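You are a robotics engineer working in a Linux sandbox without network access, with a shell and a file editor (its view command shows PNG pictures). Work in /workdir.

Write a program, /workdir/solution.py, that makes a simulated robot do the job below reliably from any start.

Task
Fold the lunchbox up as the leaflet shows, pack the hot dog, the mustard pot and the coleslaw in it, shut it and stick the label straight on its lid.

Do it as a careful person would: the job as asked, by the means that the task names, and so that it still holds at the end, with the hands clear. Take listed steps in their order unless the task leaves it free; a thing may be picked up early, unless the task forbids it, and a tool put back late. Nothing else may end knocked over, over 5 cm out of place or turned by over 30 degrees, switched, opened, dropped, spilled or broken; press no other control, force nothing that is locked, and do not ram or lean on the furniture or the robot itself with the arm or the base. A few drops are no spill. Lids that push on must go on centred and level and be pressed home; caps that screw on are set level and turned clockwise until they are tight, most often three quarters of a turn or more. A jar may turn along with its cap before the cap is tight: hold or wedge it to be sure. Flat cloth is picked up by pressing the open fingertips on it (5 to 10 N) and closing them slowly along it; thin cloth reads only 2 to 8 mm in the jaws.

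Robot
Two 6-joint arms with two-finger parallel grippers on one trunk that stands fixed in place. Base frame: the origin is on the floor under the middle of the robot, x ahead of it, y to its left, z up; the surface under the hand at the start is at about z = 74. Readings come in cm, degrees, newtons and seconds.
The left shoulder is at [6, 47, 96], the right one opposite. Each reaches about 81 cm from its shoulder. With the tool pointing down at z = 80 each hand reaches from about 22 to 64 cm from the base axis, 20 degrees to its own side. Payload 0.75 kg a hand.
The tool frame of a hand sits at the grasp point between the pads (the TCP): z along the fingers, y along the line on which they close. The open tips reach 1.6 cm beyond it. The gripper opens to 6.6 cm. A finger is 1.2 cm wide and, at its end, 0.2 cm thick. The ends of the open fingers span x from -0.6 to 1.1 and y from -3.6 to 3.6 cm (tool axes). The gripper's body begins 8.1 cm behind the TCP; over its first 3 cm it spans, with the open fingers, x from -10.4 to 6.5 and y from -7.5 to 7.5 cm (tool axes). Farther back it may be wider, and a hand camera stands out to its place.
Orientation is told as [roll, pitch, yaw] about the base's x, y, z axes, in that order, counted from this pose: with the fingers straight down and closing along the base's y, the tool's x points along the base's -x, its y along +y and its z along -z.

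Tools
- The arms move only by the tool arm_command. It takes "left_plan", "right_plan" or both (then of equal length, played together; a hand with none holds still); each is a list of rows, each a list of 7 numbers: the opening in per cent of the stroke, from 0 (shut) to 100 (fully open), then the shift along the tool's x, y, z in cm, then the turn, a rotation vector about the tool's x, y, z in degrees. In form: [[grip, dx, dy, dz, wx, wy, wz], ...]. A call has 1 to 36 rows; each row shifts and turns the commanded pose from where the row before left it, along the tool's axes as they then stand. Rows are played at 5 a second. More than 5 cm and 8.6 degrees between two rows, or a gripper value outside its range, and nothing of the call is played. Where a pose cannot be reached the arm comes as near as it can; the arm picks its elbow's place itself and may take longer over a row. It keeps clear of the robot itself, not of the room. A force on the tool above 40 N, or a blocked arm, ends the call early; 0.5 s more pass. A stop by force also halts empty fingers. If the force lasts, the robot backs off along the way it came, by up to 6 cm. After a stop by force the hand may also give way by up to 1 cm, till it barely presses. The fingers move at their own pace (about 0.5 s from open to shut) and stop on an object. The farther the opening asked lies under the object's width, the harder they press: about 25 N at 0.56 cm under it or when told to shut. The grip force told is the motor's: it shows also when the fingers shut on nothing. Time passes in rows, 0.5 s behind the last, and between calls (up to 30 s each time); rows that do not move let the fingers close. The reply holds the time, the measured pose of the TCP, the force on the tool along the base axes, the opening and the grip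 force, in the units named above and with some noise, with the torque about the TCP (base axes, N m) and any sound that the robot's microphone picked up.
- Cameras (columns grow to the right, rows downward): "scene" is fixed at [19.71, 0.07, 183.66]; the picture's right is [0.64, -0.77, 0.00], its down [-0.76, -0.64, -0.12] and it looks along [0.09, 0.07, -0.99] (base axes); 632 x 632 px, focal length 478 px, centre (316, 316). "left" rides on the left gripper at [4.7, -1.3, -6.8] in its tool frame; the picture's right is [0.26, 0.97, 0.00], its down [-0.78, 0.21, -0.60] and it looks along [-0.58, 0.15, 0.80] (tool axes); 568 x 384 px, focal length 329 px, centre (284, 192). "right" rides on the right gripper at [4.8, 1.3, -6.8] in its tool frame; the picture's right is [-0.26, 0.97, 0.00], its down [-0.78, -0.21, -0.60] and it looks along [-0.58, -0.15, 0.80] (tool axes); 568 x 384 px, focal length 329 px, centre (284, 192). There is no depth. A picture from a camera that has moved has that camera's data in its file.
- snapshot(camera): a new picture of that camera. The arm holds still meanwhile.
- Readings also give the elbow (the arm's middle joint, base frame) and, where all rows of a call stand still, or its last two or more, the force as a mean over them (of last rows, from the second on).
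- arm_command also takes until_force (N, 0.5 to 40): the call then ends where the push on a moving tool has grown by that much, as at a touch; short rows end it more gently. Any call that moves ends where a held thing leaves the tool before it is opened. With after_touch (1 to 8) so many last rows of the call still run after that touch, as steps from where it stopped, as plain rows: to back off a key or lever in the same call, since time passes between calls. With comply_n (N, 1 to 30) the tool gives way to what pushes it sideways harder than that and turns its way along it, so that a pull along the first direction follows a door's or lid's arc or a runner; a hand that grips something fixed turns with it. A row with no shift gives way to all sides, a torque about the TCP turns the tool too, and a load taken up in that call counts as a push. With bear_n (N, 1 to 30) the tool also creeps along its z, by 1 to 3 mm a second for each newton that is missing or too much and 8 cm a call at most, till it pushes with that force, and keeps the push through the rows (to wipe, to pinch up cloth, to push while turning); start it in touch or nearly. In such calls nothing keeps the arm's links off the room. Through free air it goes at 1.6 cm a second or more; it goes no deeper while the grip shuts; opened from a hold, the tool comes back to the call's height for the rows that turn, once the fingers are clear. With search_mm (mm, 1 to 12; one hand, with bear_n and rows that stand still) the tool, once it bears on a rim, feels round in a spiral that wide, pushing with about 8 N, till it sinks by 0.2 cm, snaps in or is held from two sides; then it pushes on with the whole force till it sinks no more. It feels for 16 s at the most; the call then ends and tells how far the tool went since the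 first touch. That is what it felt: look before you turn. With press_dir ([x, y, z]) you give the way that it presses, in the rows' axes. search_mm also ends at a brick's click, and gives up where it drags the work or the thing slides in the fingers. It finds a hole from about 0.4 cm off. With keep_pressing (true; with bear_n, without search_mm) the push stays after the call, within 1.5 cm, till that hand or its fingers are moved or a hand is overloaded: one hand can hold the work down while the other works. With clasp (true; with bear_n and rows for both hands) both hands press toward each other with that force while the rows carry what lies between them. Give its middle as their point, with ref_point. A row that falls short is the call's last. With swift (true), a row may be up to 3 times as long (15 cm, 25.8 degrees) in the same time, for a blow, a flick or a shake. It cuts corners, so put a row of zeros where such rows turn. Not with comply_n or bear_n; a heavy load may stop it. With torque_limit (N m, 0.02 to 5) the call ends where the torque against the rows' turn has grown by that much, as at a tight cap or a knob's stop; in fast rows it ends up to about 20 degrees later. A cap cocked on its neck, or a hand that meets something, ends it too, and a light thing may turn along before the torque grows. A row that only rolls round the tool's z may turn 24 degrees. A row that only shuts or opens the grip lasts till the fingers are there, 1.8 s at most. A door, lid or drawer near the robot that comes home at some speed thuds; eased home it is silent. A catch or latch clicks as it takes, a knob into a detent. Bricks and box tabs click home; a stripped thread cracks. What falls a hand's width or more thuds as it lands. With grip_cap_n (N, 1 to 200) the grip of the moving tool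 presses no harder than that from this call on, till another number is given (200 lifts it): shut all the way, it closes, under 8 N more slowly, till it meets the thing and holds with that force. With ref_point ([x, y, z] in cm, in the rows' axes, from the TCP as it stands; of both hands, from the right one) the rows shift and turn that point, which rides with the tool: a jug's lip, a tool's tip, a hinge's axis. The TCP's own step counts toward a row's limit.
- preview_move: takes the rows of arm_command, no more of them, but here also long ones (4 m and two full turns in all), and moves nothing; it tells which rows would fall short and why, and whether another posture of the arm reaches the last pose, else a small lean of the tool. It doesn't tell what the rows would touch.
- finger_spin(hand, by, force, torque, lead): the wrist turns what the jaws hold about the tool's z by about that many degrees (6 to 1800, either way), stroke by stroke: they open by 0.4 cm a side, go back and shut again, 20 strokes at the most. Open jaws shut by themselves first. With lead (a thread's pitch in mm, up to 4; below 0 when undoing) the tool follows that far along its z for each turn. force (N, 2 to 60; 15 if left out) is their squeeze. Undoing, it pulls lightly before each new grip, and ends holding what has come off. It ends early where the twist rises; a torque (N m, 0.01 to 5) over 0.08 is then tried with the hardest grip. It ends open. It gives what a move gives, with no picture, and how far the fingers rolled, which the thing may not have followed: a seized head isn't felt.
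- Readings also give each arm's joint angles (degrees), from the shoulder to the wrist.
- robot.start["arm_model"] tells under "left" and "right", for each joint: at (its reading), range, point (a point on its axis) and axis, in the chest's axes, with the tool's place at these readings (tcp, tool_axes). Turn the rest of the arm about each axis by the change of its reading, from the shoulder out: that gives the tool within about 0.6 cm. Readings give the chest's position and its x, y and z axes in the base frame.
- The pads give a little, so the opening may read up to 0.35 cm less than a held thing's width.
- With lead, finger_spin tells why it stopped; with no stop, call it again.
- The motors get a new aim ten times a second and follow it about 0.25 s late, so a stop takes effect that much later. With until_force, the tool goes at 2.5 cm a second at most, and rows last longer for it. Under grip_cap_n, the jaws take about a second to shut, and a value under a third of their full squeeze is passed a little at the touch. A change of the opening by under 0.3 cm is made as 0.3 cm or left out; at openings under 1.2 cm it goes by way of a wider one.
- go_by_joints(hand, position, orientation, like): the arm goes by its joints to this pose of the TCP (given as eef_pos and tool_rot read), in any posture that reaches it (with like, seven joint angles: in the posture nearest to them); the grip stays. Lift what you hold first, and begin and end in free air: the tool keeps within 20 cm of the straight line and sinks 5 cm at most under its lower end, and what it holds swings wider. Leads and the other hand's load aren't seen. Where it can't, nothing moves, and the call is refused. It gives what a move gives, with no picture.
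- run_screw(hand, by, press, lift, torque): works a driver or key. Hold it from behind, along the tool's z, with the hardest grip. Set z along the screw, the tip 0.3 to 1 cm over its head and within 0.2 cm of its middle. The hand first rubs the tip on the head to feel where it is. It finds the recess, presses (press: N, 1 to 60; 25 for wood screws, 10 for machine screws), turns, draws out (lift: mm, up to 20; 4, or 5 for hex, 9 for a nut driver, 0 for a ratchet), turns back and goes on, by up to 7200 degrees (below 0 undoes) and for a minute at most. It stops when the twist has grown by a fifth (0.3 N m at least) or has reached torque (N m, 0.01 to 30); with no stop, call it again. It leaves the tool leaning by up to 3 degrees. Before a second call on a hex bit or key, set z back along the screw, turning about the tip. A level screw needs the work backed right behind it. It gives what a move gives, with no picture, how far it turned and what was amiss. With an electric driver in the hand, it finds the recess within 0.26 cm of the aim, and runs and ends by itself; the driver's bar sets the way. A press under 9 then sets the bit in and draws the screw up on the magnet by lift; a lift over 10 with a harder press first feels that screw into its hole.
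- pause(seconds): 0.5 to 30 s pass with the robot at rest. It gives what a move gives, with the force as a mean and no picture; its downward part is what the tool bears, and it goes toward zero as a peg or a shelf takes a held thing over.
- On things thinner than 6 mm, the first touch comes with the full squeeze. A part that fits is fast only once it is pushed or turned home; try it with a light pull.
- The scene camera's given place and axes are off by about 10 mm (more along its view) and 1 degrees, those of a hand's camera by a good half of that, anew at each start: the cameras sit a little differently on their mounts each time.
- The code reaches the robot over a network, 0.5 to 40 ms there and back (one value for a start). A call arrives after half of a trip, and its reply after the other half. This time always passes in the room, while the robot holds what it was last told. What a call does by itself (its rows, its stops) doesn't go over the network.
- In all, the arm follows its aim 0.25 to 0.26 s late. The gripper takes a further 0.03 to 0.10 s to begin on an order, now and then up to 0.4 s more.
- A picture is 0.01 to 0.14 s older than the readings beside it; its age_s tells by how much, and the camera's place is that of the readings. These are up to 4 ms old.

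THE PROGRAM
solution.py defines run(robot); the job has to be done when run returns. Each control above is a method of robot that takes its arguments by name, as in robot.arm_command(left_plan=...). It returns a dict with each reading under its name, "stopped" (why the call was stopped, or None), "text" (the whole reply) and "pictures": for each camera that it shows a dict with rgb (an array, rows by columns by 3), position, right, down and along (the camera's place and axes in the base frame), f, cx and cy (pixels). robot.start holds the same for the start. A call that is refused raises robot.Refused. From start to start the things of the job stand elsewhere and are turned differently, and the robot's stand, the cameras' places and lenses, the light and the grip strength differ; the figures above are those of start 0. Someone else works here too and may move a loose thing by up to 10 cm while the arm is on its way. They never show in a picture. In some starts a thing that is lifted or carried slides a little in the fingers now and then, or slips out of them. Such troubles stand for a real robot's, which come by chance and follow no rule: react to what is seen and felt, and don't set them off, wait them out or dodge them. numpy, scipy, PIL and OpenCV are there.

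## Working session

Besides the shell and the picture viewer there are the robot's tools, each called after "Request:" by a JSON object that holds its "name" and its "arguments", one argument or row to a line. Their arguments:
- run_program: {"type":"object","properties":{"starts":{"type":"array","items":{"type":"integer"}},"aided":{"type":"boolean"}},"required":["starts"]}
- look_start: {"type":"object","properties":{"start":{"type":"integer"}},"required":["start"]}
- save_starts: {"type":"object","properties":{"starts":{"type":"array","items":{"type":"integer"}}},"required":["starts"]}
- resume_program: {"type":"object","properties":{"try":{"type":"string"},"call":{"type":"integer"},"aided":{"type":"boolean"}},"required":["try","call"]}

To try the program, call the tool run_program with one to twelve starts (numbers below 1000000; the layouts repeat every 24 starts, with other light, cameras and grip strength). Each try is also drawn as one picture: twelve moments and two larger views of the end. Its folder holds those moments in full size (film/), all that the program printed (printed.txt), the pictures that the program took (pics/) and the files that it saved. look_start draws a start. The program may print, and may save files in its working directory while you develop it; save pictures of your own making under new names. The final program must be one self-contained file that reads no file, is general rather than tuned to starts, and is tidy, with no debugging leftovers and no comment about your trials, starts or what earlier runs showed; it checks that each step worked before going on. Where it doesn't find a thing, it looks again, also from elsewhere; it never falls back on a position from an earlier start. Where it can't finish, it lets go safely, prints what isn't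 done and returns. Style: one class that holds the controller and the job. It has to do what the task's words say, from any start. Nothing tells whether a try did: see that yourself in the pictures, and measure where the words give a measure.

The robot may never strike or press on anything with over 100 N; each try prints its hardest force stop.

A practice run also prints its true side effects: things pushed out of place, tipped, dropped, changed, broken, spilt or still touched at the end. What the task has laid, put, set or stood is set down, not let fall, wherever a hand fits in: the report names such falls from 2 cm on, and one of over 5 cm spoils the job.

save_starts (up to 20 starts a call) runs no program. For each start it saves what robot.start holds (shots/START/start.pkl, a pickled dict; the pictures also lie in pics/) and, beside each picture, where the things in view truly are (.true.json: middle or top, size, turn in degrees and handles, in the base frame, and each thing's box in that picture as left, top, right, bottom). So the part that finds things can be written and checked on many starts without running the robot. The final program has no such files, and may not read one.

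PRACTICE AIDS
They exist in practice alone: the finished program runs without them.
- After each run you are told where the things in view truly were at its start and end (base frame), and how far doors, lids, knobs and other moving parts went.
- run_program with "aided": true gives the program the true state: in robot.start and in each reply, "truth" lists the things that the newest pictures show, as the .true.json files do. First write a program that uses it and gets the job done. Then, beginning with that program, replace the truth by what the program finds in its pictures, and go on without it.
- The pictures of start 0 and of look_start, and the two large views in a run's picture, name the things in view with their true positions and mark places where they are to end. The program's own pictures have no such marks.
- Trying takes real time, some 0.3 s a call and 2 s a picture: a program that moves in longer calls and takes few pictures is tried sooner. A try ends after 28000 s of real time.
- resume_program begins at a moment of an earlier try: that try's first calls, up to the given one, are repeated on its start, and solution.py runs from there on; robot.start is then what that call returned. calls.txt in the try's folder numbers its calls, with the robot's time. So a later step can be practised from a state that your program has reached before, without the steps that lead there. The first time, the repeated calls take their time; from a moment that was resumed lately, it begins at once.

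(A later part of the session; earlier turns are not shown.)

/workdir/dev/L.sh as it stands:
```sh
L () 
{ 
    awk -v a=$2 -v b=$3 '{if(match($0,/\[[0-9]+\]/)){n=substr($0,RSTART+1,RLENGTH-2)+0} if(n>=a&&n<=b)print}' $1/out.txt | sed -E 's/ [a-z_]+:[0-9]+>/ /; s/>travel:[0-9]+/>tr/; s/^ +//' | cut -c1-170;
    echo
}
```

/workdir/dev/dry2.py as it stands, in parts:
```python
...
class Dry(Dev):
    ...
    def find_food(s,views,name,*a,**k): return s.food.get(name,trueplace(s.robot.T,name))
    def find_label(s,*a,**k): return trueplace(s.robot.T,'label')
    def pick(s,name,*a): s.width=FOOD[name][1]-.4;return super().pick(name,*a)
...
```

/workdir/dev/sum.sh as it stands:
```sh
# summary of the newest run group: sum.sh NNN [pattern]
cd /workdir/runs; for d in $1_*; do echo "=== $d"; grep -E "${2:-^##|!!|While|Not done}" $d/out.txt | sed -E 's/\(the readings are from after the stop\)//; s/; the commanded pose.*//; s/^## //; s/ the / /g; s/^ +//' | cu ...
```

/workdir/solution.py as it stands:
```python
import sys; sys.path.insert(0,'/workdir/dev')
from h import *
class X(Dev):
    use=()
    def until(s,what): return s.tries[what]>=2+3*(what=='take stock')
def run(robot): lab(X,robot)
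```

Request:
{"name": "run_program", "arguments": {
  "starts": [1,4,11,13,14,17,20,22],
  "aided": true
}}

```text
start 1: the program ran to its end; ended at 991 s after 514 calls; force stops 0; side effects: none; picture: runs/122_start1/film.png
truly, at the start (base frame, cm): lunchbox middle [29.9, 11.1, 74.2], turned -93.0 degrees; hot dog middle [36.6, 40.5, 76.0], turned -104.0 degrees; lunchbox inside top [30.3, 11.1, 74.3], turned -93.0 degrees; mustard pot middle [57.1, 27.6, 75.3], turned -62.0 degrees; coleslaw middle [48.3, 41.3, 75.7], turned -180.0 degrees; label middle [41.7, -33.7, 81.5], turned -79.0 degrees; lunchbox right outer wall middle [29.2, -2.3, 74.2], turned to 0.0 degrees (shut 90.0, open 0.0); lunchbox right wall top middle [29.0, -5.8, 74.2], turned to 0.0 degrees (shut 90.0, open 0.0); lunchbox right front ear middle [19.8, -1.2, 74.2], turned to -0.0 degrees (shut 90.0, open 0.0); lunchbox right inner wall middle [28.8, -9.3, 74.2], turned to 0.0 degrees (shut 90.0, open 0.0); lunchbox right back ear middle [38.7, -2.2, 74.1], turned to 0.0 degrees (shut 90.0, open 0.0); lunchbox front wall middle [20.4, 11.6, 74.2], turned to 0.0 degrees (shut 90.0, open 0.0); lunchbox back wall middle [39.5, 10.6, 74.1], turned to 0.0 degrees (shut 90.0, open 0.0); lunchbox left inner wall middle [31.0, 31.5, 74.2], turned to -0.0 degrees (shut 90.0, open 0.0); lunchbox left wall top middle [30.8, 28.1, 74.2], turned to -0.0 degrees (shut 90.0, open 0.0); lunchbox left outer wall middle [30.7, 24.6, 74.2], turned to 0.0 degrees (shut 90.0, open 0.0)
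truly, at the end (base frame, cm): label middle [38.5, 3.2, 80.4], turned -92.0 degrees; thumb nut middle [25.0, -54.5, 74.8], turned 180.0 degrees; pink runner stone middle [35.0, -56.0, 74.9], turned -90.0 degrees; label feeder middle [44.3, -33.3, 77.7], turned -79.0 degrees; thumb nut middle [25.0, -60.5, 74.8], turned 180.0 degrees; crank arm middle [43.1, -60.7, 76.8], turned -90.0 degrees; grey bed stone middle [35.0, -65.0, 74.9], turned -90.0 degrees; catch cup middle [26.0, -68.0, 76.7], turned -90.0 degrees; mill bridge middle [48.5, -61.5, 76.4], turned -90.0 degrees; parts rest middle [46.5, -61.5, 74.8], turned -90.0 degrees; lunchbox left wall top middle [38.8, 15.2, 80.5], turned to 82.9 degrees (shut 90.0, open 0.0); lunchbox left outer wall middle [38.9, 15.6, 77.3], turned to 89.6 degrees (shut 90.0, open 0.0); lunchbox left inner wall middle [38.8, 14.9, 77.4], turned to 96.4 degrees (shut 90.0, open 0.0); lunchbox left lid wing middle [38.9, 14.4, 77.9], turned to 91.2 degrees (shut 90.0, open 0.0); lunchbox lid middle [38.6, 5.2, 80.2], turned to 91.5 degrees (shut 90.0, open 0.0); lunchbox front wall middle [32.0, 5.5, 77.3], turned to 89.4 degrees (shut 90.0, open 0.0)
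truly, parts that move: lunchbox right outer wall turns from 90 (shut) to 0 (open) degrees: 0 at the start, -0.1 to 90.4 on the way, 89.6 at the end; lunchbox right wall top turns from 90 (shut) to 0 (open) degrees: 0 at the start, 0 to 99.4 on the way, 84.3 at the end; lunchbox right front ear turns from 90 (shut) to 0 (open) degrees: -0 at the start, -27.5 to 145.3 on the way, 89.6 at the end; lunchbox right inner wall turns from 90 (shut) to 0 (open) degrees: 0 at the start, -0.1 to 109.6 on the way, 95 at the end; lunchbox right back ear turns from 90 (shut) to 0 (open) degrees: 0 at the start, -44.4 to 149.8 on the way, 89.6 at the end; lunchbox front wall turns from 90 (shut) to 0 (open) degrees: 0 at the start, 0 to 147.8 on the way, 89.4 at the end; lunchbox back wall turns from 90 (shut) to 0 (open) degrees: 0 at the start, 0 to 152 on the way, 90.6 at the end; lunchbox left inner wall turns from 90 (shut) to 0 (open) degrees: -0 at the start, -0 to 110.3 on the way, 96.4 at the end

start 4: the program ran to its end; ended at 884 s after 464 calls; force stops 0; side effects: none; picture: runs/122_start4/film.png
truly, at the start (base frame, cm): lunchbox middle [30.8, 11.4, 74.2], turned -73.0 degrees; hot dog middle [30.6, 39.3, 76.0], turned 45.0 degrees; lunchbox inside top [31.2, 11.5, 74.3], turned -73.0 degrees; mustard pot middle [45.0, 29.9, 75.6], turned 51.0 degrees; coleslaw middle [51.8, 44.0, 75.7], turned 136.0 degrees; label middle [43.4, -35.1, 81.5], turned -90.0 degrees; lunchbox right front ear middle [25.7, -3.7, 74.2], turned to -0.0 degrees (shut 90.0, open 0.0); lunchbox right outer wall middle [34.9, -1.5, 74.2], turned to 0.0 degrees (shut 90.0, open 0.0); lunchbox right wall top middle [35.9, -4.8, 74.2], turned to 0.0 degrees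 (shut 90.0, open 0.0); lunchbox front wall middle [21.8, 8.5, 74.2], turned to -0.0 degrees (shut 90.0, open 0.0); lunchbox right inner wall middle [37.0, -8.1, 74.2], turned to -0.0 degrees (shut 90.0, open 0.0); lunchbox left back ear middle [36.0, 26.5, 74.2], turned to 0.0 degrees (shut 90.0, open 0.0); lunchbox right back ear middle [43.7, 1.9, 74.1], turned to 0.0 degrees (shut 90.0, open 0.0); lunchbox left inner wall middle [24.7, 30.8, 74.2], turned to -0.0 degrees (shut 90.0, open 0.0); lunchbox left wall top middle [25.7, 27.6, 74.2], turned to -0.0 degrees (shut 90.0, open 0.0); lunchbox left lid wing middle [45.6, 28.1, 74.1], turned to -0.0 degrees (shut 90.0, open 0.0)
truly, at the end (base frame, cm): label middle [37.9, 4.4, 80.4], turned -92.0 degrees; thumb nut middle [25.0, -54.5, 74.8], turned 180.0 degrees; pink runner stone middle [35.0, -56.0, 74.9], turned -90.0 degrees; label feeder middle [46.0, -35.1, 77.7], turned -90.0 degrees; thumb nut middle [25.0, -60.5, 74.8], turned 180.0 degrees; crank arm middle [43.1, -60.7, 76.8], turned -90.0 degrees; grey bed stone middle [35.0, -65.0, 74.9], turned -90.0 degrees; mill bridge middle [48.5, -61.5, 76.4], turned -90.0 degrees; parts rest middle [46.5, -61.5, 74.8], turned -90.0 degrees; lunchbox left wall top middle [38.3, 16.1, 80.5], turned to 82.5 degrees (shut 90.0, open 0.0); lunchbox left outer wall middle [38.3, 16.4, 77.3], turned to 89.6 degrees (shut 90.0, open 0.0); lunchbox left inner wall middle [38.2, 15.7, 77.4], turned to 96.8 degrees (shut 90.0, open 0.0); lunchbox left lid wing middle [38.3, 15.2, 77.9], turned to 90.9 degrees (shut 90.0, open 0.0); lunchbox lid middle [38.0, 6.0, 80.2], turned to 91.2 degrees (shut 90.0, open 0.0); lunchbox front wall middle [31.5, 6.3, 77.3],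 turned to 89.3 degrees (shut 90.0, open 0.0); lunchbox tuck flap middle [31.8, 6.3, 77.2], turned to 88.4 degrees (shut 90.0, open 0.0)
truly, parts that move: lunchbox right front ear turns from 90 (shut) to 0 (open) degrees: -0 at the start, -21.3 to 147.5 on the way, 89.6 at the end; lunchbox right outer wall turns from 90 (shut) to 0 (open) degrees: 0 at the start, 0 to 90.4 on the way, 89.6 at the end; lunchbox right wall top turns from 90 (shut) to 0 (open) degrees: 0 at the start, 0 to 99.5 on the way, 82.8 at the end; lunchbox front wall turns from 90 (shut) to 0 (open) degrees: -0 at the start, -0 to 145.6 on the way, 89.3 at the end; lunchbox right inner wall turns from 90 (shut) to 0 (open) degrees: -0 at the start, -0 to 108.6 on the way, 96.5 at the end; lunchbox left back ear turns from 90 (shut) to 0 (open) degrees: 0 at the start, -45.4 to 148 on the way, 89.6 at the end; lunchbox right back ear turns from 90 (shut) to 0 (open) degrees: 0 at the start, -38.6 to 149.6 on the way, 89.6 at the end; lunchbox left inner wall turns from 90 (shut) to 0 (open) degrees: -0 at the start, -0 to 109.8 on the way, 96.8 at the end

start 11: the program ran to its end; ended at 938 s after 505 calls; force stops 0; side effects: none; picture: runs/122_start11/film.png
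truly, at the start (base frame, cm): lunchbox middle [31.7, 8.8, 74.2], turned -69.0 degrees; hot dog middle [24.1, 39.4, 76.0], turned -60.0 degrees; lunchbox inside top [32.1, 9.0, 74.3], turned -69.0 degrees; mustard pot middle [45.7, 38.0, 75.3], turned -170.0 degrees; coleslaw middle [43.7, 28.5, 76.0], turned 70.0 degrees; label middle [39.1, -30.0, 81.5], turned -116.0 degrees; lunchbox right front ear middle [27.6, -6.6, 74.2], turned to -0.0 degrees (shut 90.0, open 0.0); lunchbox right outer wall middle [36.6, -3.7, 74.1], turned to 0.0 degrees (shut 90.0, open 0.0); lunchbox front wall middle [22.8, 5.4, 74.2], turned to 0.0 degrees (shut 90.0, open 0.0); lunchbox right wall top middle [37.9, -7.0, 74.1], turned to 0.0 degrees (shut 90.0, open 0.0); lunchbox left back ear middle [35.8, 24.3, 74.2], turned to 0.0 degrees (shut 90.0, open 0.0); lunchbox left lid wing middle [45.3, 26.6, 74.1], turned to -0.0 degrees (shut 90.0, open 0.0); lunchbox right inner wall middle [39.2, -10.2, 74.1], turned to 0.0 degrees (shut 90.0, open 0.0); lunchbox left inner wall middle [24.3, 27.9, 74.1], turned to -0.0 degrees (shut 90.0, open 0.0); lunchbox right back ear middle [45.2, 0.3, 74.1], turned to 0.0 degrees (shut 90.0, open 0.0); lunchbox left wall top middle [25.5, 24.7, 74.2], turned to -0.0 degrees (shut 90.0, open 0.0)
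truly, at the end (base frame, cm): label middle [38.0, 4.6, 80.4], turned -91.0 degrees; thumb nut middle [25.0, -54.5, 74.8], turned 180.0 degrees; pink runner stone middle [35.0, -56.0, 74.9], turned -90.0 degrees; label feeder middle [41.5, -31.2, 77.7], turned -116.0 degrees; crank arm middle [43.1, -60.7, 76.8], turned -90.0 degrees; grey bed stone middle [35.0, -65.0, 74.9], turned -90.0 degrees; mill bridge middle [48.5, -61.5, 76.4], turned -90.0 degrees; lunchbox left wall top middle [38.2, 16.2, 80.5], turned to 82.4 degrees (shut 90.0, open 0.0); parts rest middle [46.5, -61.5, 74.8], turned -90.0 degrees; lunchbox left outer wall middle [38.2, 16.6, 77.3], turned to 89.6 degrees (shut 90.0, open 0.0); lunchbox left inner wall middle [38.2, 15.9, 77.4], turned to 96.9 degrees (shut 90.0, open 0.0); lunchbox left lid wing middle [38.2, 15.4, 77.9], turned to 90.8 degrees (shut 90.0, open 0.0); lunchbox lid middle [38.0, 6.2, 80.2], turned to 91.2 degrees (shut 90.0, open 0.0); lunchbox front wall middle [31.5, 6.4, 77.3], turned to 89.3 degrees (shut 90.0, open 0.0); lunchbox tuck flap middle [31.8, 6.4, 77.2], turned to 88.4 degrees (shut 90.0, open 0.0)
truly, parts that move: lunchbox right front ear turns from 90 (shut) to 0 (open) degrees: -0 at the start, -27.9 to 142.1 on the way, 89.6 at the end; lunchbox right outer wall turns from 90 (shut) to 0 (open) degrees: 0 at the start, 0 to 90.4 on the way, 89.6 at the end; lunchbox front wall turns from 90 (shut) to 0 (open) degrees: 0 at the start, 0 to 148.4 on the way, 89.3 at the end; lunchbox right wall top turns from 90 (shut) to 0 (open) degrees: 0 at the start, 0 to 99.6 on the way, 83.5 at the end; lunchbox left back ear turns from 90 (shut) to 0 (open) degrees: 0 at the start, -51.3 to 146.5 on the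 way, 89.6 at the end; lunchbox left lid wing turns from 90 (shut) to 0 (open) degrees: -0 at the start, -28.3 to 153.9 on the way, 90.8 at the end; lunchbox right inner wall turns from 90 (shut) to 0 (open) degrees: 0 at the start, -0.1 to 109.9 on the way, 95.8 at the end; lunchbox left inner wall turns from 90 (shut) to 0 (open) degrees: -0 at the start, -0 to 110 on the way, 96.9 at the end

start 13: the program ran to its end; ended at 1011 s after 559 calls; force stops 0; side effects: none; picture: runs/122_start13/film.png
truly, at the start (base frame, cm): lunchbox middle [31.5, 4.3, 74.1], turned -112.0 degrees; hot dog middle [35.8, 41.4, 75.8], turned 69.0 degrees; lunchbox inside top [31.9, 4.1, 74.3], turned -112.0 degrees; mustard pot middle [57.2, 36.7, 75.3], turned -11.0 degrees; coleslaw middle [48.4, 29.8, 75.7], turned 4.0 degrees; label middle [33.5, -29.1, 81.5], turned -66.0 degrees; lunchbox right outer wall middle [26.5, -8.3, 74.1], turned to 0.0 degrees (shut 90.0, open 0.0); lunchbox right wall top middle [25.2, -11.5, 74.1], turned to 0.0 degrees (shut 90.0, open 0.0); lunchbox right back ear middle [35.5, -11.1, 74.1], turned to 0.0 degrees (shut 90.0, open 0.0); lunchbox right front ear middle [18.0, -4.2, 74.1], turned to -0.0 degrees (shut 90.0, open 0.0); lunchbox front wall middle [22.6, 7.8, 74.1], turned to 0.0 degrees (shut 90.0, open 0.0); lunchbox back wall middle [40.4, 0.7, 74.1], turned to -0.0 degrees (shut 90.0, open 0.0); lunchbox right inner wall middle [23.9, -14.7, 74.1], turned to 0.0 degrees (shut 90.0, open 0.0); lunchbox left inner wall middle [39.0, 23.3, 74.1], turned to 0.0 degrees (shut 90.0, open 0.0); lunchbox left wall top middle [37.8, 20.1, 74.1], turned to 0.0 degrees (shut 90.0, open 0.0); lunchbox right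 lid wing middle [44.9, -13.5, 74.1], turned to 0.0 degrees (shut 90.0, open 0.0)
truly, at the end (base frame, cm): label middle [37.9, 4.9, 80.4], turned -90.0 degrees; label feeder middle [35.9, -28.0, 77.7], turned -66.0 degrees; pink runner stone middle [35.0, -56.0, 74.9], turned -90.0 degrees; crank arm middle [43.1, -60.7, 76.8], turned -90.0 degrees; grey bed stone middle [35.0, -65.0, 74.9], turned -90.0 degrees; lunchbox left wall top middle [37.8, 16.6, 80.5], turned to 81.4 degrees (shut 90.0, open 0.0); mill bridge middle [48.5, -61.5, 76.4], turned -90.0 degrees; parts rest middle [46.5, -61.5, 74.8], turned -90.0 degrees; lunchbox left outer wall middle [37.8, 16.9, 77.3], turned to 89.6 degrees (shut 90.0, open 0.0); lunchbox left inner wall middle [37.7, 16.2, 77.4], turned to 97.9 degrees (shut 90.0, open 0.0); lunchbox left lid wing middle [37.8, 15.7, 77.9], turned to 91.6 degrees (shut 90.0, open 0.0); lunchbox lid middle [37.6, 6.6, 80.2], turned to 91.5 degrees (shut 90.0, open 0.0); lunchbox front wall middle [31.1, 6.7, 77.3], turned to 89.4 degrees (shut 90.0, open 0.0); lunchbox tuck flap middle [31.4, 6.7, 77.2], turned to 88.1 degrees (shut 90.0, open 0.0)
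truly, parts that move: lunchbox right outer wall turns from 90 (shut) to 0 (open) degrees: 0 at the start, 0 to 90.4 on the way, 89.6 at the end; lunchbox right wall top turns from 90 (shut) to 0 (open) degrees: 0 at the start, 0 to 99.5 on the way, 82.4 at the end; lunchbox right back ear turns from 90 (shut) to 0 (open) degrees: 0 at the start, -31.6 to 149.2 on the way, 89.6 at the end; lunchbox right front ear turns from 90 (shut) to 0 (open) degrees: -0 at the start, -26.3 to 147 on the way, 89.6 at the end; lunchbox front wall turns from 90 (shut) to 0 (open) degrees: 0 at the start, 0 to 147.4 on the way, 89.4 at the end; lunchbox back wall turns from 90 (shut) to 0 (open) degrees: -0 at the start, -0.1 to 148.9 on the way, 90.6 at the end; lunchbox right inner wall turns from 90 (shut) to 0 (open) degrees: 0 at the start, -0.1 to 110.2 on the way, 96.8 at the end; lunchbox left inner wall turns from 90 (shut) to 0 (open) degrees: 0 at the start, 0 to 110.4 on the way, 97.9 at the end

start 14: the program ran to its end; ended at 879 s after 448 calls; force stops 0; side effects: none; picture: runs/122_start14/film.png
truly, at the start (base frame, cm): lunchbox middle [25.2, 5.8, 74.1], turned -87.0 degrees; hot dog middle [36.4, 40.1, 75.8], turned -82.0 degrees; lunchbox inside top [25.6, 5.9, 74.3], turned -87.0 degrees; mustard pot middle [46.4, 46.5, 75.3], turned -58.0 degrees; coleslaw middle [50.8, 29.3, 75.7], turned 95.0 degrees; label middle [43.5, -25.8, 81.5], turned -85.0 degrees; lunchbox right outer wall middle [25.8, -7.6, 74.1], turned to 0.0 degrees (shut 90.0, open 0.0); lunchbox right back ear middle [35.2, -6.6, 74.1], turned to 0.0 degrees (shut 90.0, open 0.0); lunchbox right wall top middle [26.0, -11.1, 74.1], turned to 0.0 degrees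 (shut 90.0, open 0.0); lunchbox back wall middle [34.7, 6.3, 74.1], turned to -0.0 degrees (shut 90.0, open 0.0); lunchbox right inner wall middle [26.1, -14.6, 74.1], turned to 0.0 degrees (shut 90.0, open 0.0); lunchbox left inner wall middle [24.2, 26.2, 74.1], turned to 0.0 degrees (shut 90.0, open 0.0); lunchbox right lid wing middle [44.8, -4.8, 74.1], turned to 0.0 degrees (shut 90.0, open 0.0); lunchbox left wall top middle [24.4, 22.8, 74.1], turned to 0.0 degrees (shut 90.0, open 0.0); lunchbox left back ear middle [34.0, 19.1, 74.1], turned to 0.0 degrees (shut 90.0, open 0.0); lunchbox lid middle [44.1, 6.7, 74.1], turned to -0.0 degrees (shut 90.0, open 0.0)
truly, at the end (base frame, cm): label middle [38.0, 3.7, 80.4], turned -91.0 degrees; thumb nut middle [25.0, -54.5, 74.8], turned 180.0 degrees; pink runner stone middle [35.0, -56.0, 74.9], turned -90.0 degrees; crank arm middle [43.1, -60.7, 76.8], turned -90.0 degrees; grey bed stone middle [35.0, -65.0, 74.9], turned -90.0 degrees; label feeder middle [46.1, -25.6, 77.7], turned -85.0 degrees; mill bridge middle [48.5, -61.5, 76.4], turned -90.0 degrees; parts rest middle [46.5, -61.5, 74.8], turned -90.0 degrees; lunchbox left wall top middle [38.2, 15.7, 80.5], turned to 82.9 degrees (shut 90.0, open 0.0); lunchbox left outer wall middle [38.2, 16.0, 77.3], turned to 89.6 degrees (shut 90.0, open 0.0); lunchbox left inner wall middle [38.2, 15.3, 77.4], turned to 96.4 degrees (shut 90.0, open 0.0); lunchbox left lid wing middle [38.2, 14.7, 77.9], turned to 93.7 degrees (shut 90.0, open 0.0); lunchbox lid middle [38.1, 5.7, 80.2], turned to 91.5 degrees (shut 90.0, open 0.0); lunchbox front wall middle [31.6, 5.8, 77.3], turned to 89.3 degrees (shut 90.0, open 0.0); lunchbox tuck flap middle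 [31.9, 5.8, 77.2], turned to 88.1 degrees (shut 90.0, open 0.0)
truly, parts that move: lunchbox right outer wall turns from 90 (shut) to 0 (open) degrees: 0 at the start, 0 to 90.4 on the way, 89.6 at the end; lunchbox right back ear turns from 90 (shut) to 0 (open) degrees: 0 at the start, -36.6 to 146.2 on the way, 89.6 at the end; lunchbox right wall top turns from 90 (shut) to 0 (open) degrees: 0 at the start, 0 to 99.5 on the way, 83.6 at the end; lunchbox back wall turns from 90 (shut) to 0 (open) degrees: -0 at the start, -0.1 to 150 on the way, 90.7 at the end; lunchbox right inner wall turns from 90 (shut) to 0 (open) degrees: 0 at the start, -0.1 to 109.9 on the way, 95.7 at the end; lunchbox left inner wall turns from 90 (shut) to 0 (open) degrees: 0 at the start, 0 to 109.6 on the way, 96.4 at the end; lunchbox right lid wing turns from 90 (shut) to 0 (open) degrees: 0 at the start, -11.6 to 154.8 on the way, 92.2 at the end; lunchbox left wall top turns from 90 (shut) to 0 (open) degrees: 0 at the start, 0 to 99.3 on the way, 82.9 at the end

start 17: the program ran to its end; ended at 910 s after 484 calls; force stops 0; side effects: none; picture: runs/122_start17/film.png
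truly, at the start (base frame, cm): lunchbox middle [33.1, 7.6, 74.2], turned -115.0 degrees; hot dog middle [35.5, 35.6, 75.9], turned 152.0 degrees; lunchbox inside top [33.4, 7.4, 74.3], turned -115.0 degrees; mustard pot middle [60.4, 29.5, 75.3], turned -81.0 degrees; coleslaw middle [50.0, 45.8, 75.7], turned -71.0 degrees; label middle [43.9, -35.9, 81.5], turned -54.0 degrees; lunchbox right outer wall middle [27.4, -4.6, 74.2], turned to -0.0 degrees (shut 90.0, open 0.0); lunchbox right wall top middle [25.9, -7.8, 74.2], turned to -0.0 degrees (shut 90.0, open 0.0); lunchbox left inner wall middle [41.7, 26.1, 74.1], turned to -0.0 degrees (shut 90.0, open 0.0); lunchbox right inner wall middle [24.5, -10.9, 74.2], turned to -0.0 degrees (shut 90.0, open 0.0); lunchbox right back ear middle [36.2, -8.0, 74.2], turned to -0.0 degrees (shut 90.0, open 0.0); lunchbox right front ear middle [19.1, -0.1, 74.1], turned to 0.0 degrees (shut 90.0, open 0.0); lunchbox left wall top middle [40.2, 23.0, 74.2], turned to -0.0 degrees (shut 90.0, open 0.0); lunchbox back wall middle [41.7, 3.6, 74.2], turned to -0.0 degrees (shut 90.0, open 0.0); lunchbox front wall middle [24.4, 11.6, 74.1], turned to 0.0 degrees (shut 90.0, open 0.0); lunchbox left outer wall middle [38.7, 19.9, 74.2], turned to 0.0 degrees (shut 90.0, open 0.0)
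truly, at the end (base frame, cm): label middle [37.7, 3.7, 80.4], turned -92.0 degrees; thumb nut middle [25.0, -54.5, 74.8], turned 180.0 degrees; pink runner stone middle [35.0, -56.0, 74.9], turned -90.0 degrees; label feeder middle [46.0, -34.4, 77.7], turned -54.0 degrees; crank arm middle [43.1, -60.7, 76.8], turned -90.0 degrees; grey bed stone middle [35.0, -65.0, 74.9], turned -90.0 degrees; mill bridge middle [48.5, -61.5, 76.4], turned -90.0 degrees; parts rest middle [46.5, -61.5, 74.8], turned -90.0 degrees; lunchbox left wall top middle [38.0, 15.7, 80.5], turned to 82.6 degrees (shut 90.0, open 0.0); lunchbox left outer wall middle [38.0, 16.1, 77.3], turned to 89.6 degrees (shut 90.0, open 0.0); lunchbox left inner wall middle [38.0, 15.4, 77.4], turned to 96.7 degrees (shut 90.0, open 0.0); lunchbox left lid wing middle [38.0, 14.8, 77.9], turned to 92.4 degrees (shut 90.0, open 0.0); lunchbox lid middle [37.7, 5.7, 80.2], turned to 91.4 degrees (shut 90.0, open 0.0); lunchbox front wall middle [31.2, 6.0, 77.3], turned to 89.4 degrees (shut 90.0, open 0.0); lunchbox tuck flap middle [31.5, 6.0, 77.2], turned to 88.1 degrees (shut 90.0, open 0.0); lunchbox right wall top middle [37.3, -4.3, 80.5], turned to 84.7 degrees (shut 90.0, open 0.0)
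truly, parts that move: lunchbox right outer wall turns from 90 (shut) to 0 (open) degrees: -0 at the start, -0 to 90.4 on the way, 89.6 at the end; lunchbox right wall top turns from 90 (shut) to 0 (open) degrees: -0 at the start, -0 to 99.7 on the way, 84.7 at the end; lunchbox left inner wall turns from 90 (shut) to 0 (open) degrees: -0 at the start, -0 to 109.8 on the way, 96.7 at the end; lunchbox right inner wall turns from 90 (shut) to 0 (open) degrees: -0 at the start, -0 to 107 on the way, 94.6 at the end; lunchbox right back ear turns from 90 (shut) to 0 (open) degrees: -0 at the start, -42.1 to 148.8 on the way, 89.6 at the end; lunchbox right front ear turns from 90 (shut) to 0 (open) degrees: 0 at the start, -28.5 to 147.4 on the way, 89.6 at the end; lunchbox left wall top turns from 90 (shut) to 0 (open) degrees: -0 at the start, -0 to 99.3 on the way, 82.6 at the end; lunchbox back wall turns from 90 (shut) to 0 (open) degrees: -0 at the start, -0.1 to 151.4 on the way, 90.7 at the end

start 20: the program ran to its end; ended at 873 s after 448 calls; force stops 0; side effects: none; picture: runs/122_start20/film.png
truly, at the start (base frame, cm): lunchbox middle [26.5, 2.8, 74.1], turned -96.0 degrees; hot dog middle [32.2, 37.6, 75.8], turned 149.0 degrees; lunchbox inside top [26.9, 2.7, 74.3], turned -96.0 degrees; mustard pot middle [56.5, 33.5, 75.3], turned 33.0 degrees; coleslaw middle [48.8, 46.2, 75.7], turned -162.0 degrees; label middle [36.8, -27.8, 81.5], turned -66.0 degrees; lunchbox back wall middle [36.1, 1.8, 74.1], turned to -0.0 degrees (shut 90.0, open 0.0); lunchbox right outer wall middle [25.2, -10.7, 74.1], turned to 0.0 degrees (shut 90.0, open 0.0); lunchbox front wall middle [17.1, 3.7, 74.1], turned to 0.0 degrees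 (shut 90.0, open 0.0); lunchbox right back ear middle [34.6, -11.0, 74.1], turned to 0.0 degrees (shut 90.0, open 0.0); lunchbox right wall top middle [24.8, -14.2, 74.1], turned to 0.0 degrees (shut 90.0, open 0.0); lunchbox left outer wall middle [27.9, 16.2, 74.1], turned to 0.0 degrees (shut 90.0, open 0.0); lunchbox lid middle [45.4, 0.9, 74.1], turned to -0.0 degrees (shut 90.0, open 0.0); lunchbox left back ear middle [37.2, 14.6, 74.1], turned to 0.0 degrees (shut 90.0, open 0.0); lunchbox right inner wall middle [24.5, -17.6, 74.1], turned to 0.0 degrees (shut 90.0, open 0.0); lunchbox right lid wing middle [44.4, -10.6, 74.1], turned to 0.0 degrees (shut 90.0, open 0.0)
truly, at the end (base frame, cm): label middle [37.8, 4.1, 80.4], turned -91.0 degrees; thumb nut middle [25.0, -54.5, 74.8], turned -180.0 degrees; pink runner stone middle [35.0, -56.0, 74.9], turned -90.0 degrees; label feeder middle [39.2, -26.8, 77.7], turned -66.0 degrees; thumb nut middle [25.0, -60.5, 74.8], turned -180.0 degrees; crank arm middle [43.1, -60.7, 76.8], turned -90.0 degrees; grey bed stone middle [35.0, -65.0, 74.9], turned -90.0 degrees; catch cup middle [26.0, -68.0, 76.7], turned -90.0 degrees; mill bridge middle [48.5, -61.5, 76.4], turned -90.0 degrees; parts rest middle [46.5, -61.5, 74.8], turned -90.0 degrees; lunchbox left wall top middle [38.0, 15.8, 80.5], turned to 81.8 degrees (shut 90.0, open 0.0); lunchbox left outer wall middle [38.0, 16.1, 77.3], turned to 89.6 degrees (shut 90.0, open 0.0); lunchbox left inner wall middle [38.0, 15.4, 77.4], turned to 97.5 degrees (shut 90.0, open 0.0); lunchbox left lid wing middle [38.0, 15.0, 77.9], turned to 89.9 degrees (shut 90.0, open 0.0); lunchbox lid middle [37.9, 5.8, 80.2], turned to 91.5 degrees (shut 90.0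, open 0.0); lunchbox front wall middle [31.3, 5.9, 77.3], turned to 89.3 degrees (shut 90.0, open 0.0)
truly, parts that move: lunchbox back wall turns from 90 (shut) to 0 (open) degrees: -0 at the start, -0.1 to 149.5 on the way, 90.6 at the end; lunchbox right outer wall turns from 90 (shut) to 0 (open) degrees: 0 at the start, 0 to 90.4 on the way, 89.6 at the end; lunchbox front wall turns from 90 (shut) to 0 (open) degrees: 0 at the start, 0 to 149.8 on the way, 89.3 at the end; lunchbox right back ear turns from 90 (shut) to 0 (open) degrees: 0 at the start, -34.2 to 148.2 on the way, 89.6 at the end; lunchbox right wall top turns from 90 (shut) to 0 (open) degrees: 0 at the start, 0 to 99.5 on the way, 81.5 at the end; lunchbox left outer wall turns from 90 (shut) to 0 (open) degrees: 0 at the start, 0 to 90.4 on the way, 89.6 at the end; lunchbox lid turns from 90 (shut) to 0 (open) degrees: -0 at the start, -4.5 to 91.5 on the way, 91.5 at the end; lunchbox left back ear turns from 90 (shut) to 0 (open) degrees: 0 at the start, -34.5 to 147.5 on the way, 89.6 at the end

start 22: the program ran to its end; ended at 898 s after 467 calls; force stops 0; side effects: none; picture: runs/122_start22/film.png
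truly, at the start (base frame, cm): lunchbox middle [26.1, 17.8, 74.1], turned -83.0 degrees; hot dog middle [33.5, 45.3, 75.8], turned -34.0 degrees; lunchbox inside top [26.5, 17.9, 74.3], turned -83.0 degrees; mustard pot middle [65.4, 38.7, 75.3], turned -6.0 degrees; coleslaw middle [54.3, 36.6, 75.7], turned 170.0 degrees; label middle [33.1, -30.3, 81.5], turned -112.0 degrees; lunchbox right wall top middle [28.2, 1.0, 74.1], turned to 0.0 degrees (shut 90.0, open 0.0); lunchbox right outer wall middle [27.8, 4.4, 74.1], turned to 0.0 degrees (shut 90.0, open 0.0); lunchbox right inner wall middle [28.6, -2.5, 74.1], turned to 0.0 degrees (shut 90.0, open 0.0); lunchbox right back ear middle [37.0, 6.2, 74.1], turned to 0.0 degrees (shut 90.0, open 0.0); lunchbox back wall middle [35.6, 19.0, 74.1], turned to -0.0 degrees (shut 90.0, open 0.0); lunchbox right lid wing middle [46.4, 8.7, 74.1], turned to 0.0 degrees (shut 90.0, open 0.0); lunchbox front wall middle [16.6, 16.6, 74.1], turned to 0.0 degrees (shut 90.0, open 0.0); lunchbox left back ear middle [33.9, 31.7, 74.1], turned to 0.0 degrees (shut 90.0, open 0.0); lunchbox left wall top middle [24.0, 34.7, 74.1], turned to 0.0 degrees (shut 90.0, open 0.0); lunchbox left inner wall middle [23.6, 38.1, 74.1], turned to 0.0 degrees (shut 90.0, open 0.0)
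truly, at the end (base frame, cm): label middle [37.7, 4.3, 80.4], turned -91.0 degrees; thumb nut middle [25.0, -49.5, 74.8], turned -180.0 degrees; label feeder middle [35.5, -31.3, 77.7], turned -112.0 degrees; pink runner stone middle [35.0, -51.0, 74.9], turned -90.0 degrees; thumb nut middle [25.0, -55.5, 74.8], turned -180.0 degrees; crank arm middle [43.1, -55.7, 76.8], turned -90.0 degrees; grey bed stone middle [35.0, -60.0, 74.9], turned -90.0 degrees; catch cup middle [26.0, -63.0, 76.7], turned -90.0 degrees; mill bridge middle [48.5, -56.5, 76.4], turned -90.0 degrees; parts rest middle [46.5, -56.5, 74.8], turned -90.0 degrees; lunchbox left wall top middle [38.2, 16.0, 80.5], turned to 81.5 degrees (shut 90.0, open 0.0); lunchbox left outer wall middle [38.2, 16.3, 77.3], turned to 89.6 degrees (shut 90.0, open 0.0); lunchbox left inner wall middle [38.2, 15.6, 77.4], turned to 97.8 degrees (shut 90.0, open 0.0); lunchbox left lid wing middle [38.2, 15.1, 77.9], turned to 92.2 degrees (shut 90.0, open 0.0); lunchbox lid middle [38.0, 6.0, 80.2], turned to 91.5 degrees (shut 90.0, open 0.0); iron mill base middle [39.0, -80.0, 79.4], turned -90.0 degrees
truly, parts that move: lunchbox right wall top turns from 90 (shut) to 0 (open) degrees: 0 at the start, 0 to 99.3 on the way, 82.8 at the end; lunchbox right outer wall turns from 90 (shut) to 0 (open) degrees: 0 at the start, 0 to 90.3 on the way, 89.6 at the end; lunchbox right inner wall turns from 90 (shut) to 0 (open) degrees: 0 at the start, 0 to 109.2 on the way, 96.5 at the end; lunchbox right back ear turns from 90 (shut) to 0 (open) degrees: 0 at the start, -38.9 to 147 on the way, 89.6 at the end; lunchbox back wall turns from 90 (shut) to 0 (open) degrees: -0 at the start, -0.1 to 150.6 on the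 way, 90.7 at the end; lunchbox right lid wing turns from 90 (shut) to 0 (open) degrees: 0 at the start, -11.8 to 156.2 on the way, 92.1 at the end; lunchbox front wall turns from 90 (shut) to 0 (open) degrees: 0 at the start, 0 to 148.8 on the way, 89.3 at the end; lunchbox left back ear turns from 90 (shut) to 0 (open) degrees: 0 at the start, -38.9 to 148.6 on the way, 89.6 at the end
```

```bash
cd /workdir; sh dev/sum.sh 122
```

```text
=== 122_start1
[0] 0s find blank;[30] 46s make room;While trying to make room: mustard pot is not in fingers;[63] 99s take stock;[71] 110s make room;[108] 157s raise back wall;[155] 273s raise front wall;[168] 309s fold right ears;While trying to fold right ears: box does not look as it should;[191] 364s take stock;[200] 380s fold right ears;[219] 422s fold left ears;[244] 473s lock left side;!! heard: click, click;[274] 534s lock right side;!! stopped in row 13 (right hand): held thing left tool;!! heard: click, click;[318] 617s pack hot dog;[353] 678s pack coleslaw;[377] 716s pack mustard pot;[404] 755s fold right wing;[421] 800s fold left wing;[442] 849s fold tuck flap;[454] 871s shut lid;[473] 902s lay label on lid;[497] 953s press label on;[510] 984s let go;end [514] 991s real 1818s;
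=== 122_start11
[0] 0s find blank;[30] 46s make room;[129] 163s make room;[135] 170s raise back wall;[182] 286s raise front wall;[195] 321s fold right ears;[214] 370s fold left ears;[239] 421s lock left side;!! heard: click, click;[268] 481s lock right side;!! heard: click, click;[309] 562s pack hot dog;[344] 622s pack coleslaw;[368] 662s pack mustard pot;[391] 696s fold right wing;[408] 742s fold left wing;[430] 791s fold tuck flap;[442] 814s shut lid;!! stopped in row 4 (left hand): held thing left tool;[464] 847s lay label on lid;[488] 900s press label on;[501] 930s let go;end [505] 938s real 1738s;
=== 122_start13
[0] 0s find blank;While trying to find blank: pictures of blank do not agree;[29] 46s take stock;[33] 49s find blank;[63] 93s make room;[162] 214s make room;[184] 236s raise back wall;[231] 352s raise front wall;[244] 388s fold right ears;[263] 437s fold left ears;[289] 489s lock left side;!! stopped in row 12 (left hand): held thing left tool;!! heard: click, click;[321] 551s lock right side;!! heard: click, click;[362] 633s pack hot dog;[397] 693s pack coleslaw;[421] 731s pack mustard pot;[448] 771s fold right wing;[465] 816s fold left wing;[486] 864s fold tuck flap;[499] 888s shut lid;[518] 919s lay label on lid;[542] 974s press label on;[555] 1004s let go;end [559] 1011s real 1754s;
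=== 122_start14
[0] 0s find blank;[30] 46s make room;[76] 106s raise back wall;[123] 222s raise front wall;[137] 262s fold right ears;[156] 310s fold left ears;[180] 361s lock left side;!! stopped in row 11 (left hand): held thing left tool;!! heard: click, click;[212] 423s lock right side;!! heard: click, click;[253] 505s pack hot dog;[288] 566s pack coleslaw;[312] 606s pack mustard pot;[335] 641s fold right wing;[352] 686s fold left wing;[373] 733s fold tuck flap;[385] 755s shut lid;!! stopped in row 4 (left hand): held thing left tool;[407] 789s lay label on lid;[431] 841s press label on;[444] 871s let go;end [448] 879s real 1548s;
=== 122_start17
[0] 0s find blank;[30] 46s make room;[108] 138s raise back wall;[155] 253s raise front wall;[169] 292s fold right ears;[188] 340s fold left ears;[212] 390s lock left side;!! stopped in row 13 (left hand): held thing left tool;!! heard: click, click;[244] 452s lock right side;!! stopped in row 13 (right hand): held thing left tool;!! heard: click, click;[288] 533s pack hot dog;[323] 593s pack coleslaw;[347] 632s pack mustard pot;[374] 671s fold right wing;[391] 716s fold left wing;[412] 763s fold tuck flap;[424] 785s shut lid;[443] 816s lay label on lid;[467] 872s press label on;[480] 902s let go;end [484] 910s real 1595s;
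=== 122_start20
[0] 0s find blank;[30] 45s make room;[76] 104s raise back wall;[123] 220s raise front wall;[136] 256s fold right ears;[156] 310s fold left ears;[181] 360s lock left side;!! heard: click, click;[210] 419s lock right side;!! heard: click, click;[251] 499s pack hot dog;[286] 560s pack coleslaw;[310] 597s pack mustard pot;[337] 636s fold right wing;[354] 680s fold left wing;[375] 728s fold tuck flap;[387] 750s shut lid;[407] 785s lay label on lid;[431] 835s press label on;[444] 865s let go;end [448] 872s real 1532s;
=== 122_start22
[0] 0s find blank;[34] 48s make room;[95] 129s raise back wall;[142] 245s raise front wall;[155] 281s fold right ears;[174] 329s fold left ears;[198] 378s lock left side;!! heard: click, click;[227] 438s lock right side;!! heard: click, click;[268] 520s pack hot dog;[303] 581s pack coleslaw;[327] 619s pack mustard pot;[354] 658s fold right wing;[371] 703s fold left wing;[392] 751s fold tuck flap;[404] 774s shut lid;!! stopped in row 4 (left hand): held thing left tool;[426] 808s lay label on lid;[450] 860s press label on;[463] 890s let go;end [467] 898s real 1676s;
=== 122_start4
[0] 0s find blank;[30] 45s make room;!! stopped in row 3 (left hand): held thing left tool;While trying to make room: hot dog is not in fingers;[45] 65s take stock;[53] 73s make room;[97] 132s raise back wall;[144] 246s raise front wall;[157] 282s fold right ears;[176] 329s fold left ears;[200] 379s lock left side;!! heard: click, click;[229] 438s lock right side;!! heard: click, click;[269] 514s pack hot dog;[304] 574s pack coleslaw;[328] 611s pack mustard pot;[351] 645s fold right wing;[368] 690s fold left wing;[389] 737s fold tuck flap;[401] 759s shut lid;!! stopped in row 4 (left hand): held thing left tool;[423] 792s lay label on lid;[447] 846s press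 label on;[460] 877s let go;end [464] 884s real 1642s;
```

```bash
cd /workdir; cp src/final.py solution.py; cp src/final.py dev/good122.py; sed -i "s/def find_label(s,\*a,\*\*k): return trueplace(s.robot.T,'label')/def find_label(s,*a,**k): return a[1] if len(a)>4 else trueplace(s.robot.T,'label')/" dev/dry2.py; cd runs; . ../dev/L.sh; L 122_start1 54 80; L 122_start1 168 206
```

```text
[54] 81.4 put_aside:1153>set_down:1095>carry:1089 L(2.6 34.8 0.9) e(-3 2 -0) F(2 -1 5) g5.24
[55] 82.7 put_aside:1153>set_down:1096 L(2.5 34.8 1.1) e(-4 2 1) F(6 1 -7) g6.59
[56] 83.8 put_aside:1155 L(3.0 34.9 7.1) e(2 3 1) F(0 0 -7) g6.59
[57] 87.4 put_aside:1151>pick:1067>tr L(23.6 18.7 16.9) e(-1 -1 -1) F(-12 2 -0) g6.59
* mustard pot[58] (56.5 28.2 0.0) err(-0.1 0.1 0.0)
[59] 90.8 put_aside:1151>pick:1079>tr L(26.0 17.9 8.0) e(-2 0 -0) F(-14 7 1) g6.59
* mustard pot[60] (56.4 28.2 0.0) err(-0.2 0.1 0.0)
[61] 92.4 put_aside:1151>pick:1082 L(26.0 17.7 0.9) e(-2 -1 -1) F(2 -1 2) g6.59
[62] 98.3 put_aside:1151>pick:1083 L(25.8 17.8 0.3) e(-4 0 -7) F(0 -1 2) g0.00
[63] 99.2 put_aside:1151>pick:1085>carry:1089 L(26.0 17.7 2.1) e(-2 -1 -1) F(7 -2 -6) g0.00
While trying to make room: the mustard pot is not in the fingers
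## [63] 99s take stock
[64] 102.8 <genexpr>:1838>take_stock:1822>let_go:1818>tr L(-0.8 32.4 23.9) e(2 1 -1) F(7 -1 1) g6.59
[66] 104.9 <genexpr>:1838>take_stock:1822>let_go:1818>tr R(3.6 -55.5 24.1) e(3 0 1) F(8 1 4) g6.59
[68] 110.0 <genexpr>:1838>take_stock:1824>survey:933>tr L(-5.4 12.9 26.0) e(2 2 -0) F(-6 4 -2) g6.59 R(-4.9 -12.5 26.1) e(-1 -1 1) F(-6 -14 -5) g6.59
* fit[71] q0.42 true(29.4 11.6 -2.8) err(-0.0 0.1 0.0) 
## [71] 110s make room
[72] 112.5 seek_food:984>tr L(-0.7 31.9 27.2) e(-0 0 2) F(-9 0 -5) g6.59
* hot dog[73] (33.9 46.5 -1.3) err(-0.3 0.1 -0.3)
* coleslaw[73] (47.8 46.1 0.0) err(-0.4 0.0 0.0)
* mustard pot[73] None true(66.1 30.6 0.0)
[74] 114.3 seek_food:984>tr L(-7.1 28.8 27.0) e(-2 2 -0) F(8 -1 3) g6.59
* mustard pot[75] None true(66.1 30.6 0.0)
[76] 116.5 seek_food:984>tr L(14.4 27.7 26.8) e(-0 -1 -2) F(-10 1 -2) g6.59
* mustard pot[77] (65.7 30.9 0.0) err(-0.4 0.3 0.0)
[78] 118.5 put_aside:1151>pick:1067>tr L(23.7 21.3 17.1) e(2 1 1) F(-17 3 -2) g6.59
* mustard pot[79] (65.8 30.7 0.0) err(-0.3 0.1 0.0)
[80] 122.6 put_aside:1151>pick:1079>tr L(35.4 20.5 7.7) e(-3 1 -3) F(0 1 3) g6.59

* fit[168] q0.39 true(39.8 7.7 -10.4) err(-0.0 0.1 0.0) F=87 lFE=-12 rFE=-12
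## [168] 309s fold the right ears
[169] 316.5 hold_box:1358>tr L(-6.5 4.0 8.9) e(2 -0 -1) F(-7 6 2) g5.08
[170] 317.9 hold_box:1359 L(-6.3 3.9 4.0) e(1 -1 -0) F(-6 6 4) g5.08
[171] 319.4 hold_box:1360>pinch:1046>grip:491 L(-6.0 3.8 3.9) e(4 -2 -1) F(-0 1 4) g0.19
[172] 321.4 hold_box:1362>shift_box:1372 L(-6.6 3.9 4.0) e(-2 -1 -0) F(-1 1 9) g0.19
[173] 322.3 hold_box:1363>survey:933>tr R(-6.0 -12.6 26.3) e(-0 1 3) F(-7 -8 1) g6.59
* fit[175] q0.39 true(37.6 10.0 -0.5) err(0.3 0.0 0.2) B=86 rFE=-12
[176] 324.1 fold_ears:1399 L(-6.5 3.9 3.9) e(-2 -1 -1) F(0 3 24) g0.19
[177] 332.3 travel:596 R(8.5 -20.7 12.8) e(1 0 1) F(-9 -6 3) g1.49
[178] 333.6 travel:596 R(10.3 -16.6 2.9) e(-0 0 -1) F(-7 -7 5) g0.00
[179] 334.5 fold_ears:1406 R(10.7 -12.9 3.1) e(4 -3 1) F(-7 -8 5) g0.00
[180] 342.3 fold_ears:1407 R(7.3 -8.9 3.5) e(33 -24 -1) F(2 -26 7) g0.00
[181] 344.9 fold_ears:1409 R(0.1 -18.3 4.1) e(1 2 1) F(6 6 -7) g0.00
[182] 346.7 travel:596 R(-9.6 -16.9 3.2) e(2 1 1) F(-4 -6 5) g0.00
[183] 347.6 fold_ears:1406 R(-9.6 -12.9 3.3) e(3 1 2) F(-3 -9 6) g0.00
[184] 355.4 fold_ears:1407 R(-3.5 -6.2 3.5) e(2 3 1) F(-4 -8 5) g0.00
[185] 357.9 fold_ears:1409 R(0.1 -18.4 4.1) e(1 1 1) F(6 6 -8) g0.00
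[186] 360.9 survey:933>tr R(-5.5 -12.7 26.4) e(2 -1 4) F(-1 -0 -6) g6.59
* fit[188] q0.23 true(36.5 9.3 -5.4) err(-0.9 0.2 -3.2) B=91 rW=1(-11)
[189] 363.6 survey:933>tr R(1.3 -11.3 29.0) e(2 -1 0) F(-16 -13 -7) g6.59
* fit[191] q0.23 true(36.6 9.3 -5.3) err(-1.0 -0.0 -3.3) B=91 rFE=-12(+12)
While trying to fold the right ears: the box does not look as it should
## [191] 364s take stock
[192] 369.2 <genexpr>:1838>take_stock:1822>let_go:1818>tr R(-7.5 -53.8 24.2) e(1 3 2) F(9 2 4) g6.59
[194] 372.5 <genexpr>:1838>take_stock:1822>let_go:1815>release_box:1378 L(-6.3 3.7 10.1) e(-0 -2 1) F(-1 1 -6) g4.02
[195] 375.9 <genexpr>:1838>take_stock:1822>let_go:1818>tr L(-8.1 34.1 23.9) e(-0 2 -1) F(7 -1 2) g6.59
[197] 380.5 <genexpr>:1838>take_stock:1824>survey:933>tr L(-5.6 12.6 25.9) e(1 -0 -1) F(-8 3 -3) g6.59 R(-5.6 -12.9 25.8) e(0 -2 -2) F(-8 -10 -3) g6.59
* fit[200] q0.33 true(37.1 9.6 -2.5) err(-0.1 0.0 -0.0) rFE=-12 rBE=18 rW=1(+5) B=90
## [200] 380s fold the right ears
[201] 385.1 hold_box:1358>tr L(-6.5 4.1 8.9) e(-1 1 -1) F(1 -1 5) g4.97
[202] 386.5 hold_box:1359 L(-6.6 4.0 3.8) e(-2 0 -2) F(1 -1 4) g4.97
[203] 388.2 hold_box:1360>pinch:1046>grip:491 L(-6.5 4.1 3.7) e(-1 1 -3) F(0 2 5) g0.19
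[204] 389.8 hold_box:1362>shift_box:1372 L(-6.3 4.2 3.8) e(1 2 -2) F(2 -2 4) g0.19
[205] 390.5 hold_box:1363>survey:933>tr R(-5.6 -12.8 25.9) e(1 -1 -1) F(-9 -10 -4) g6.59
```

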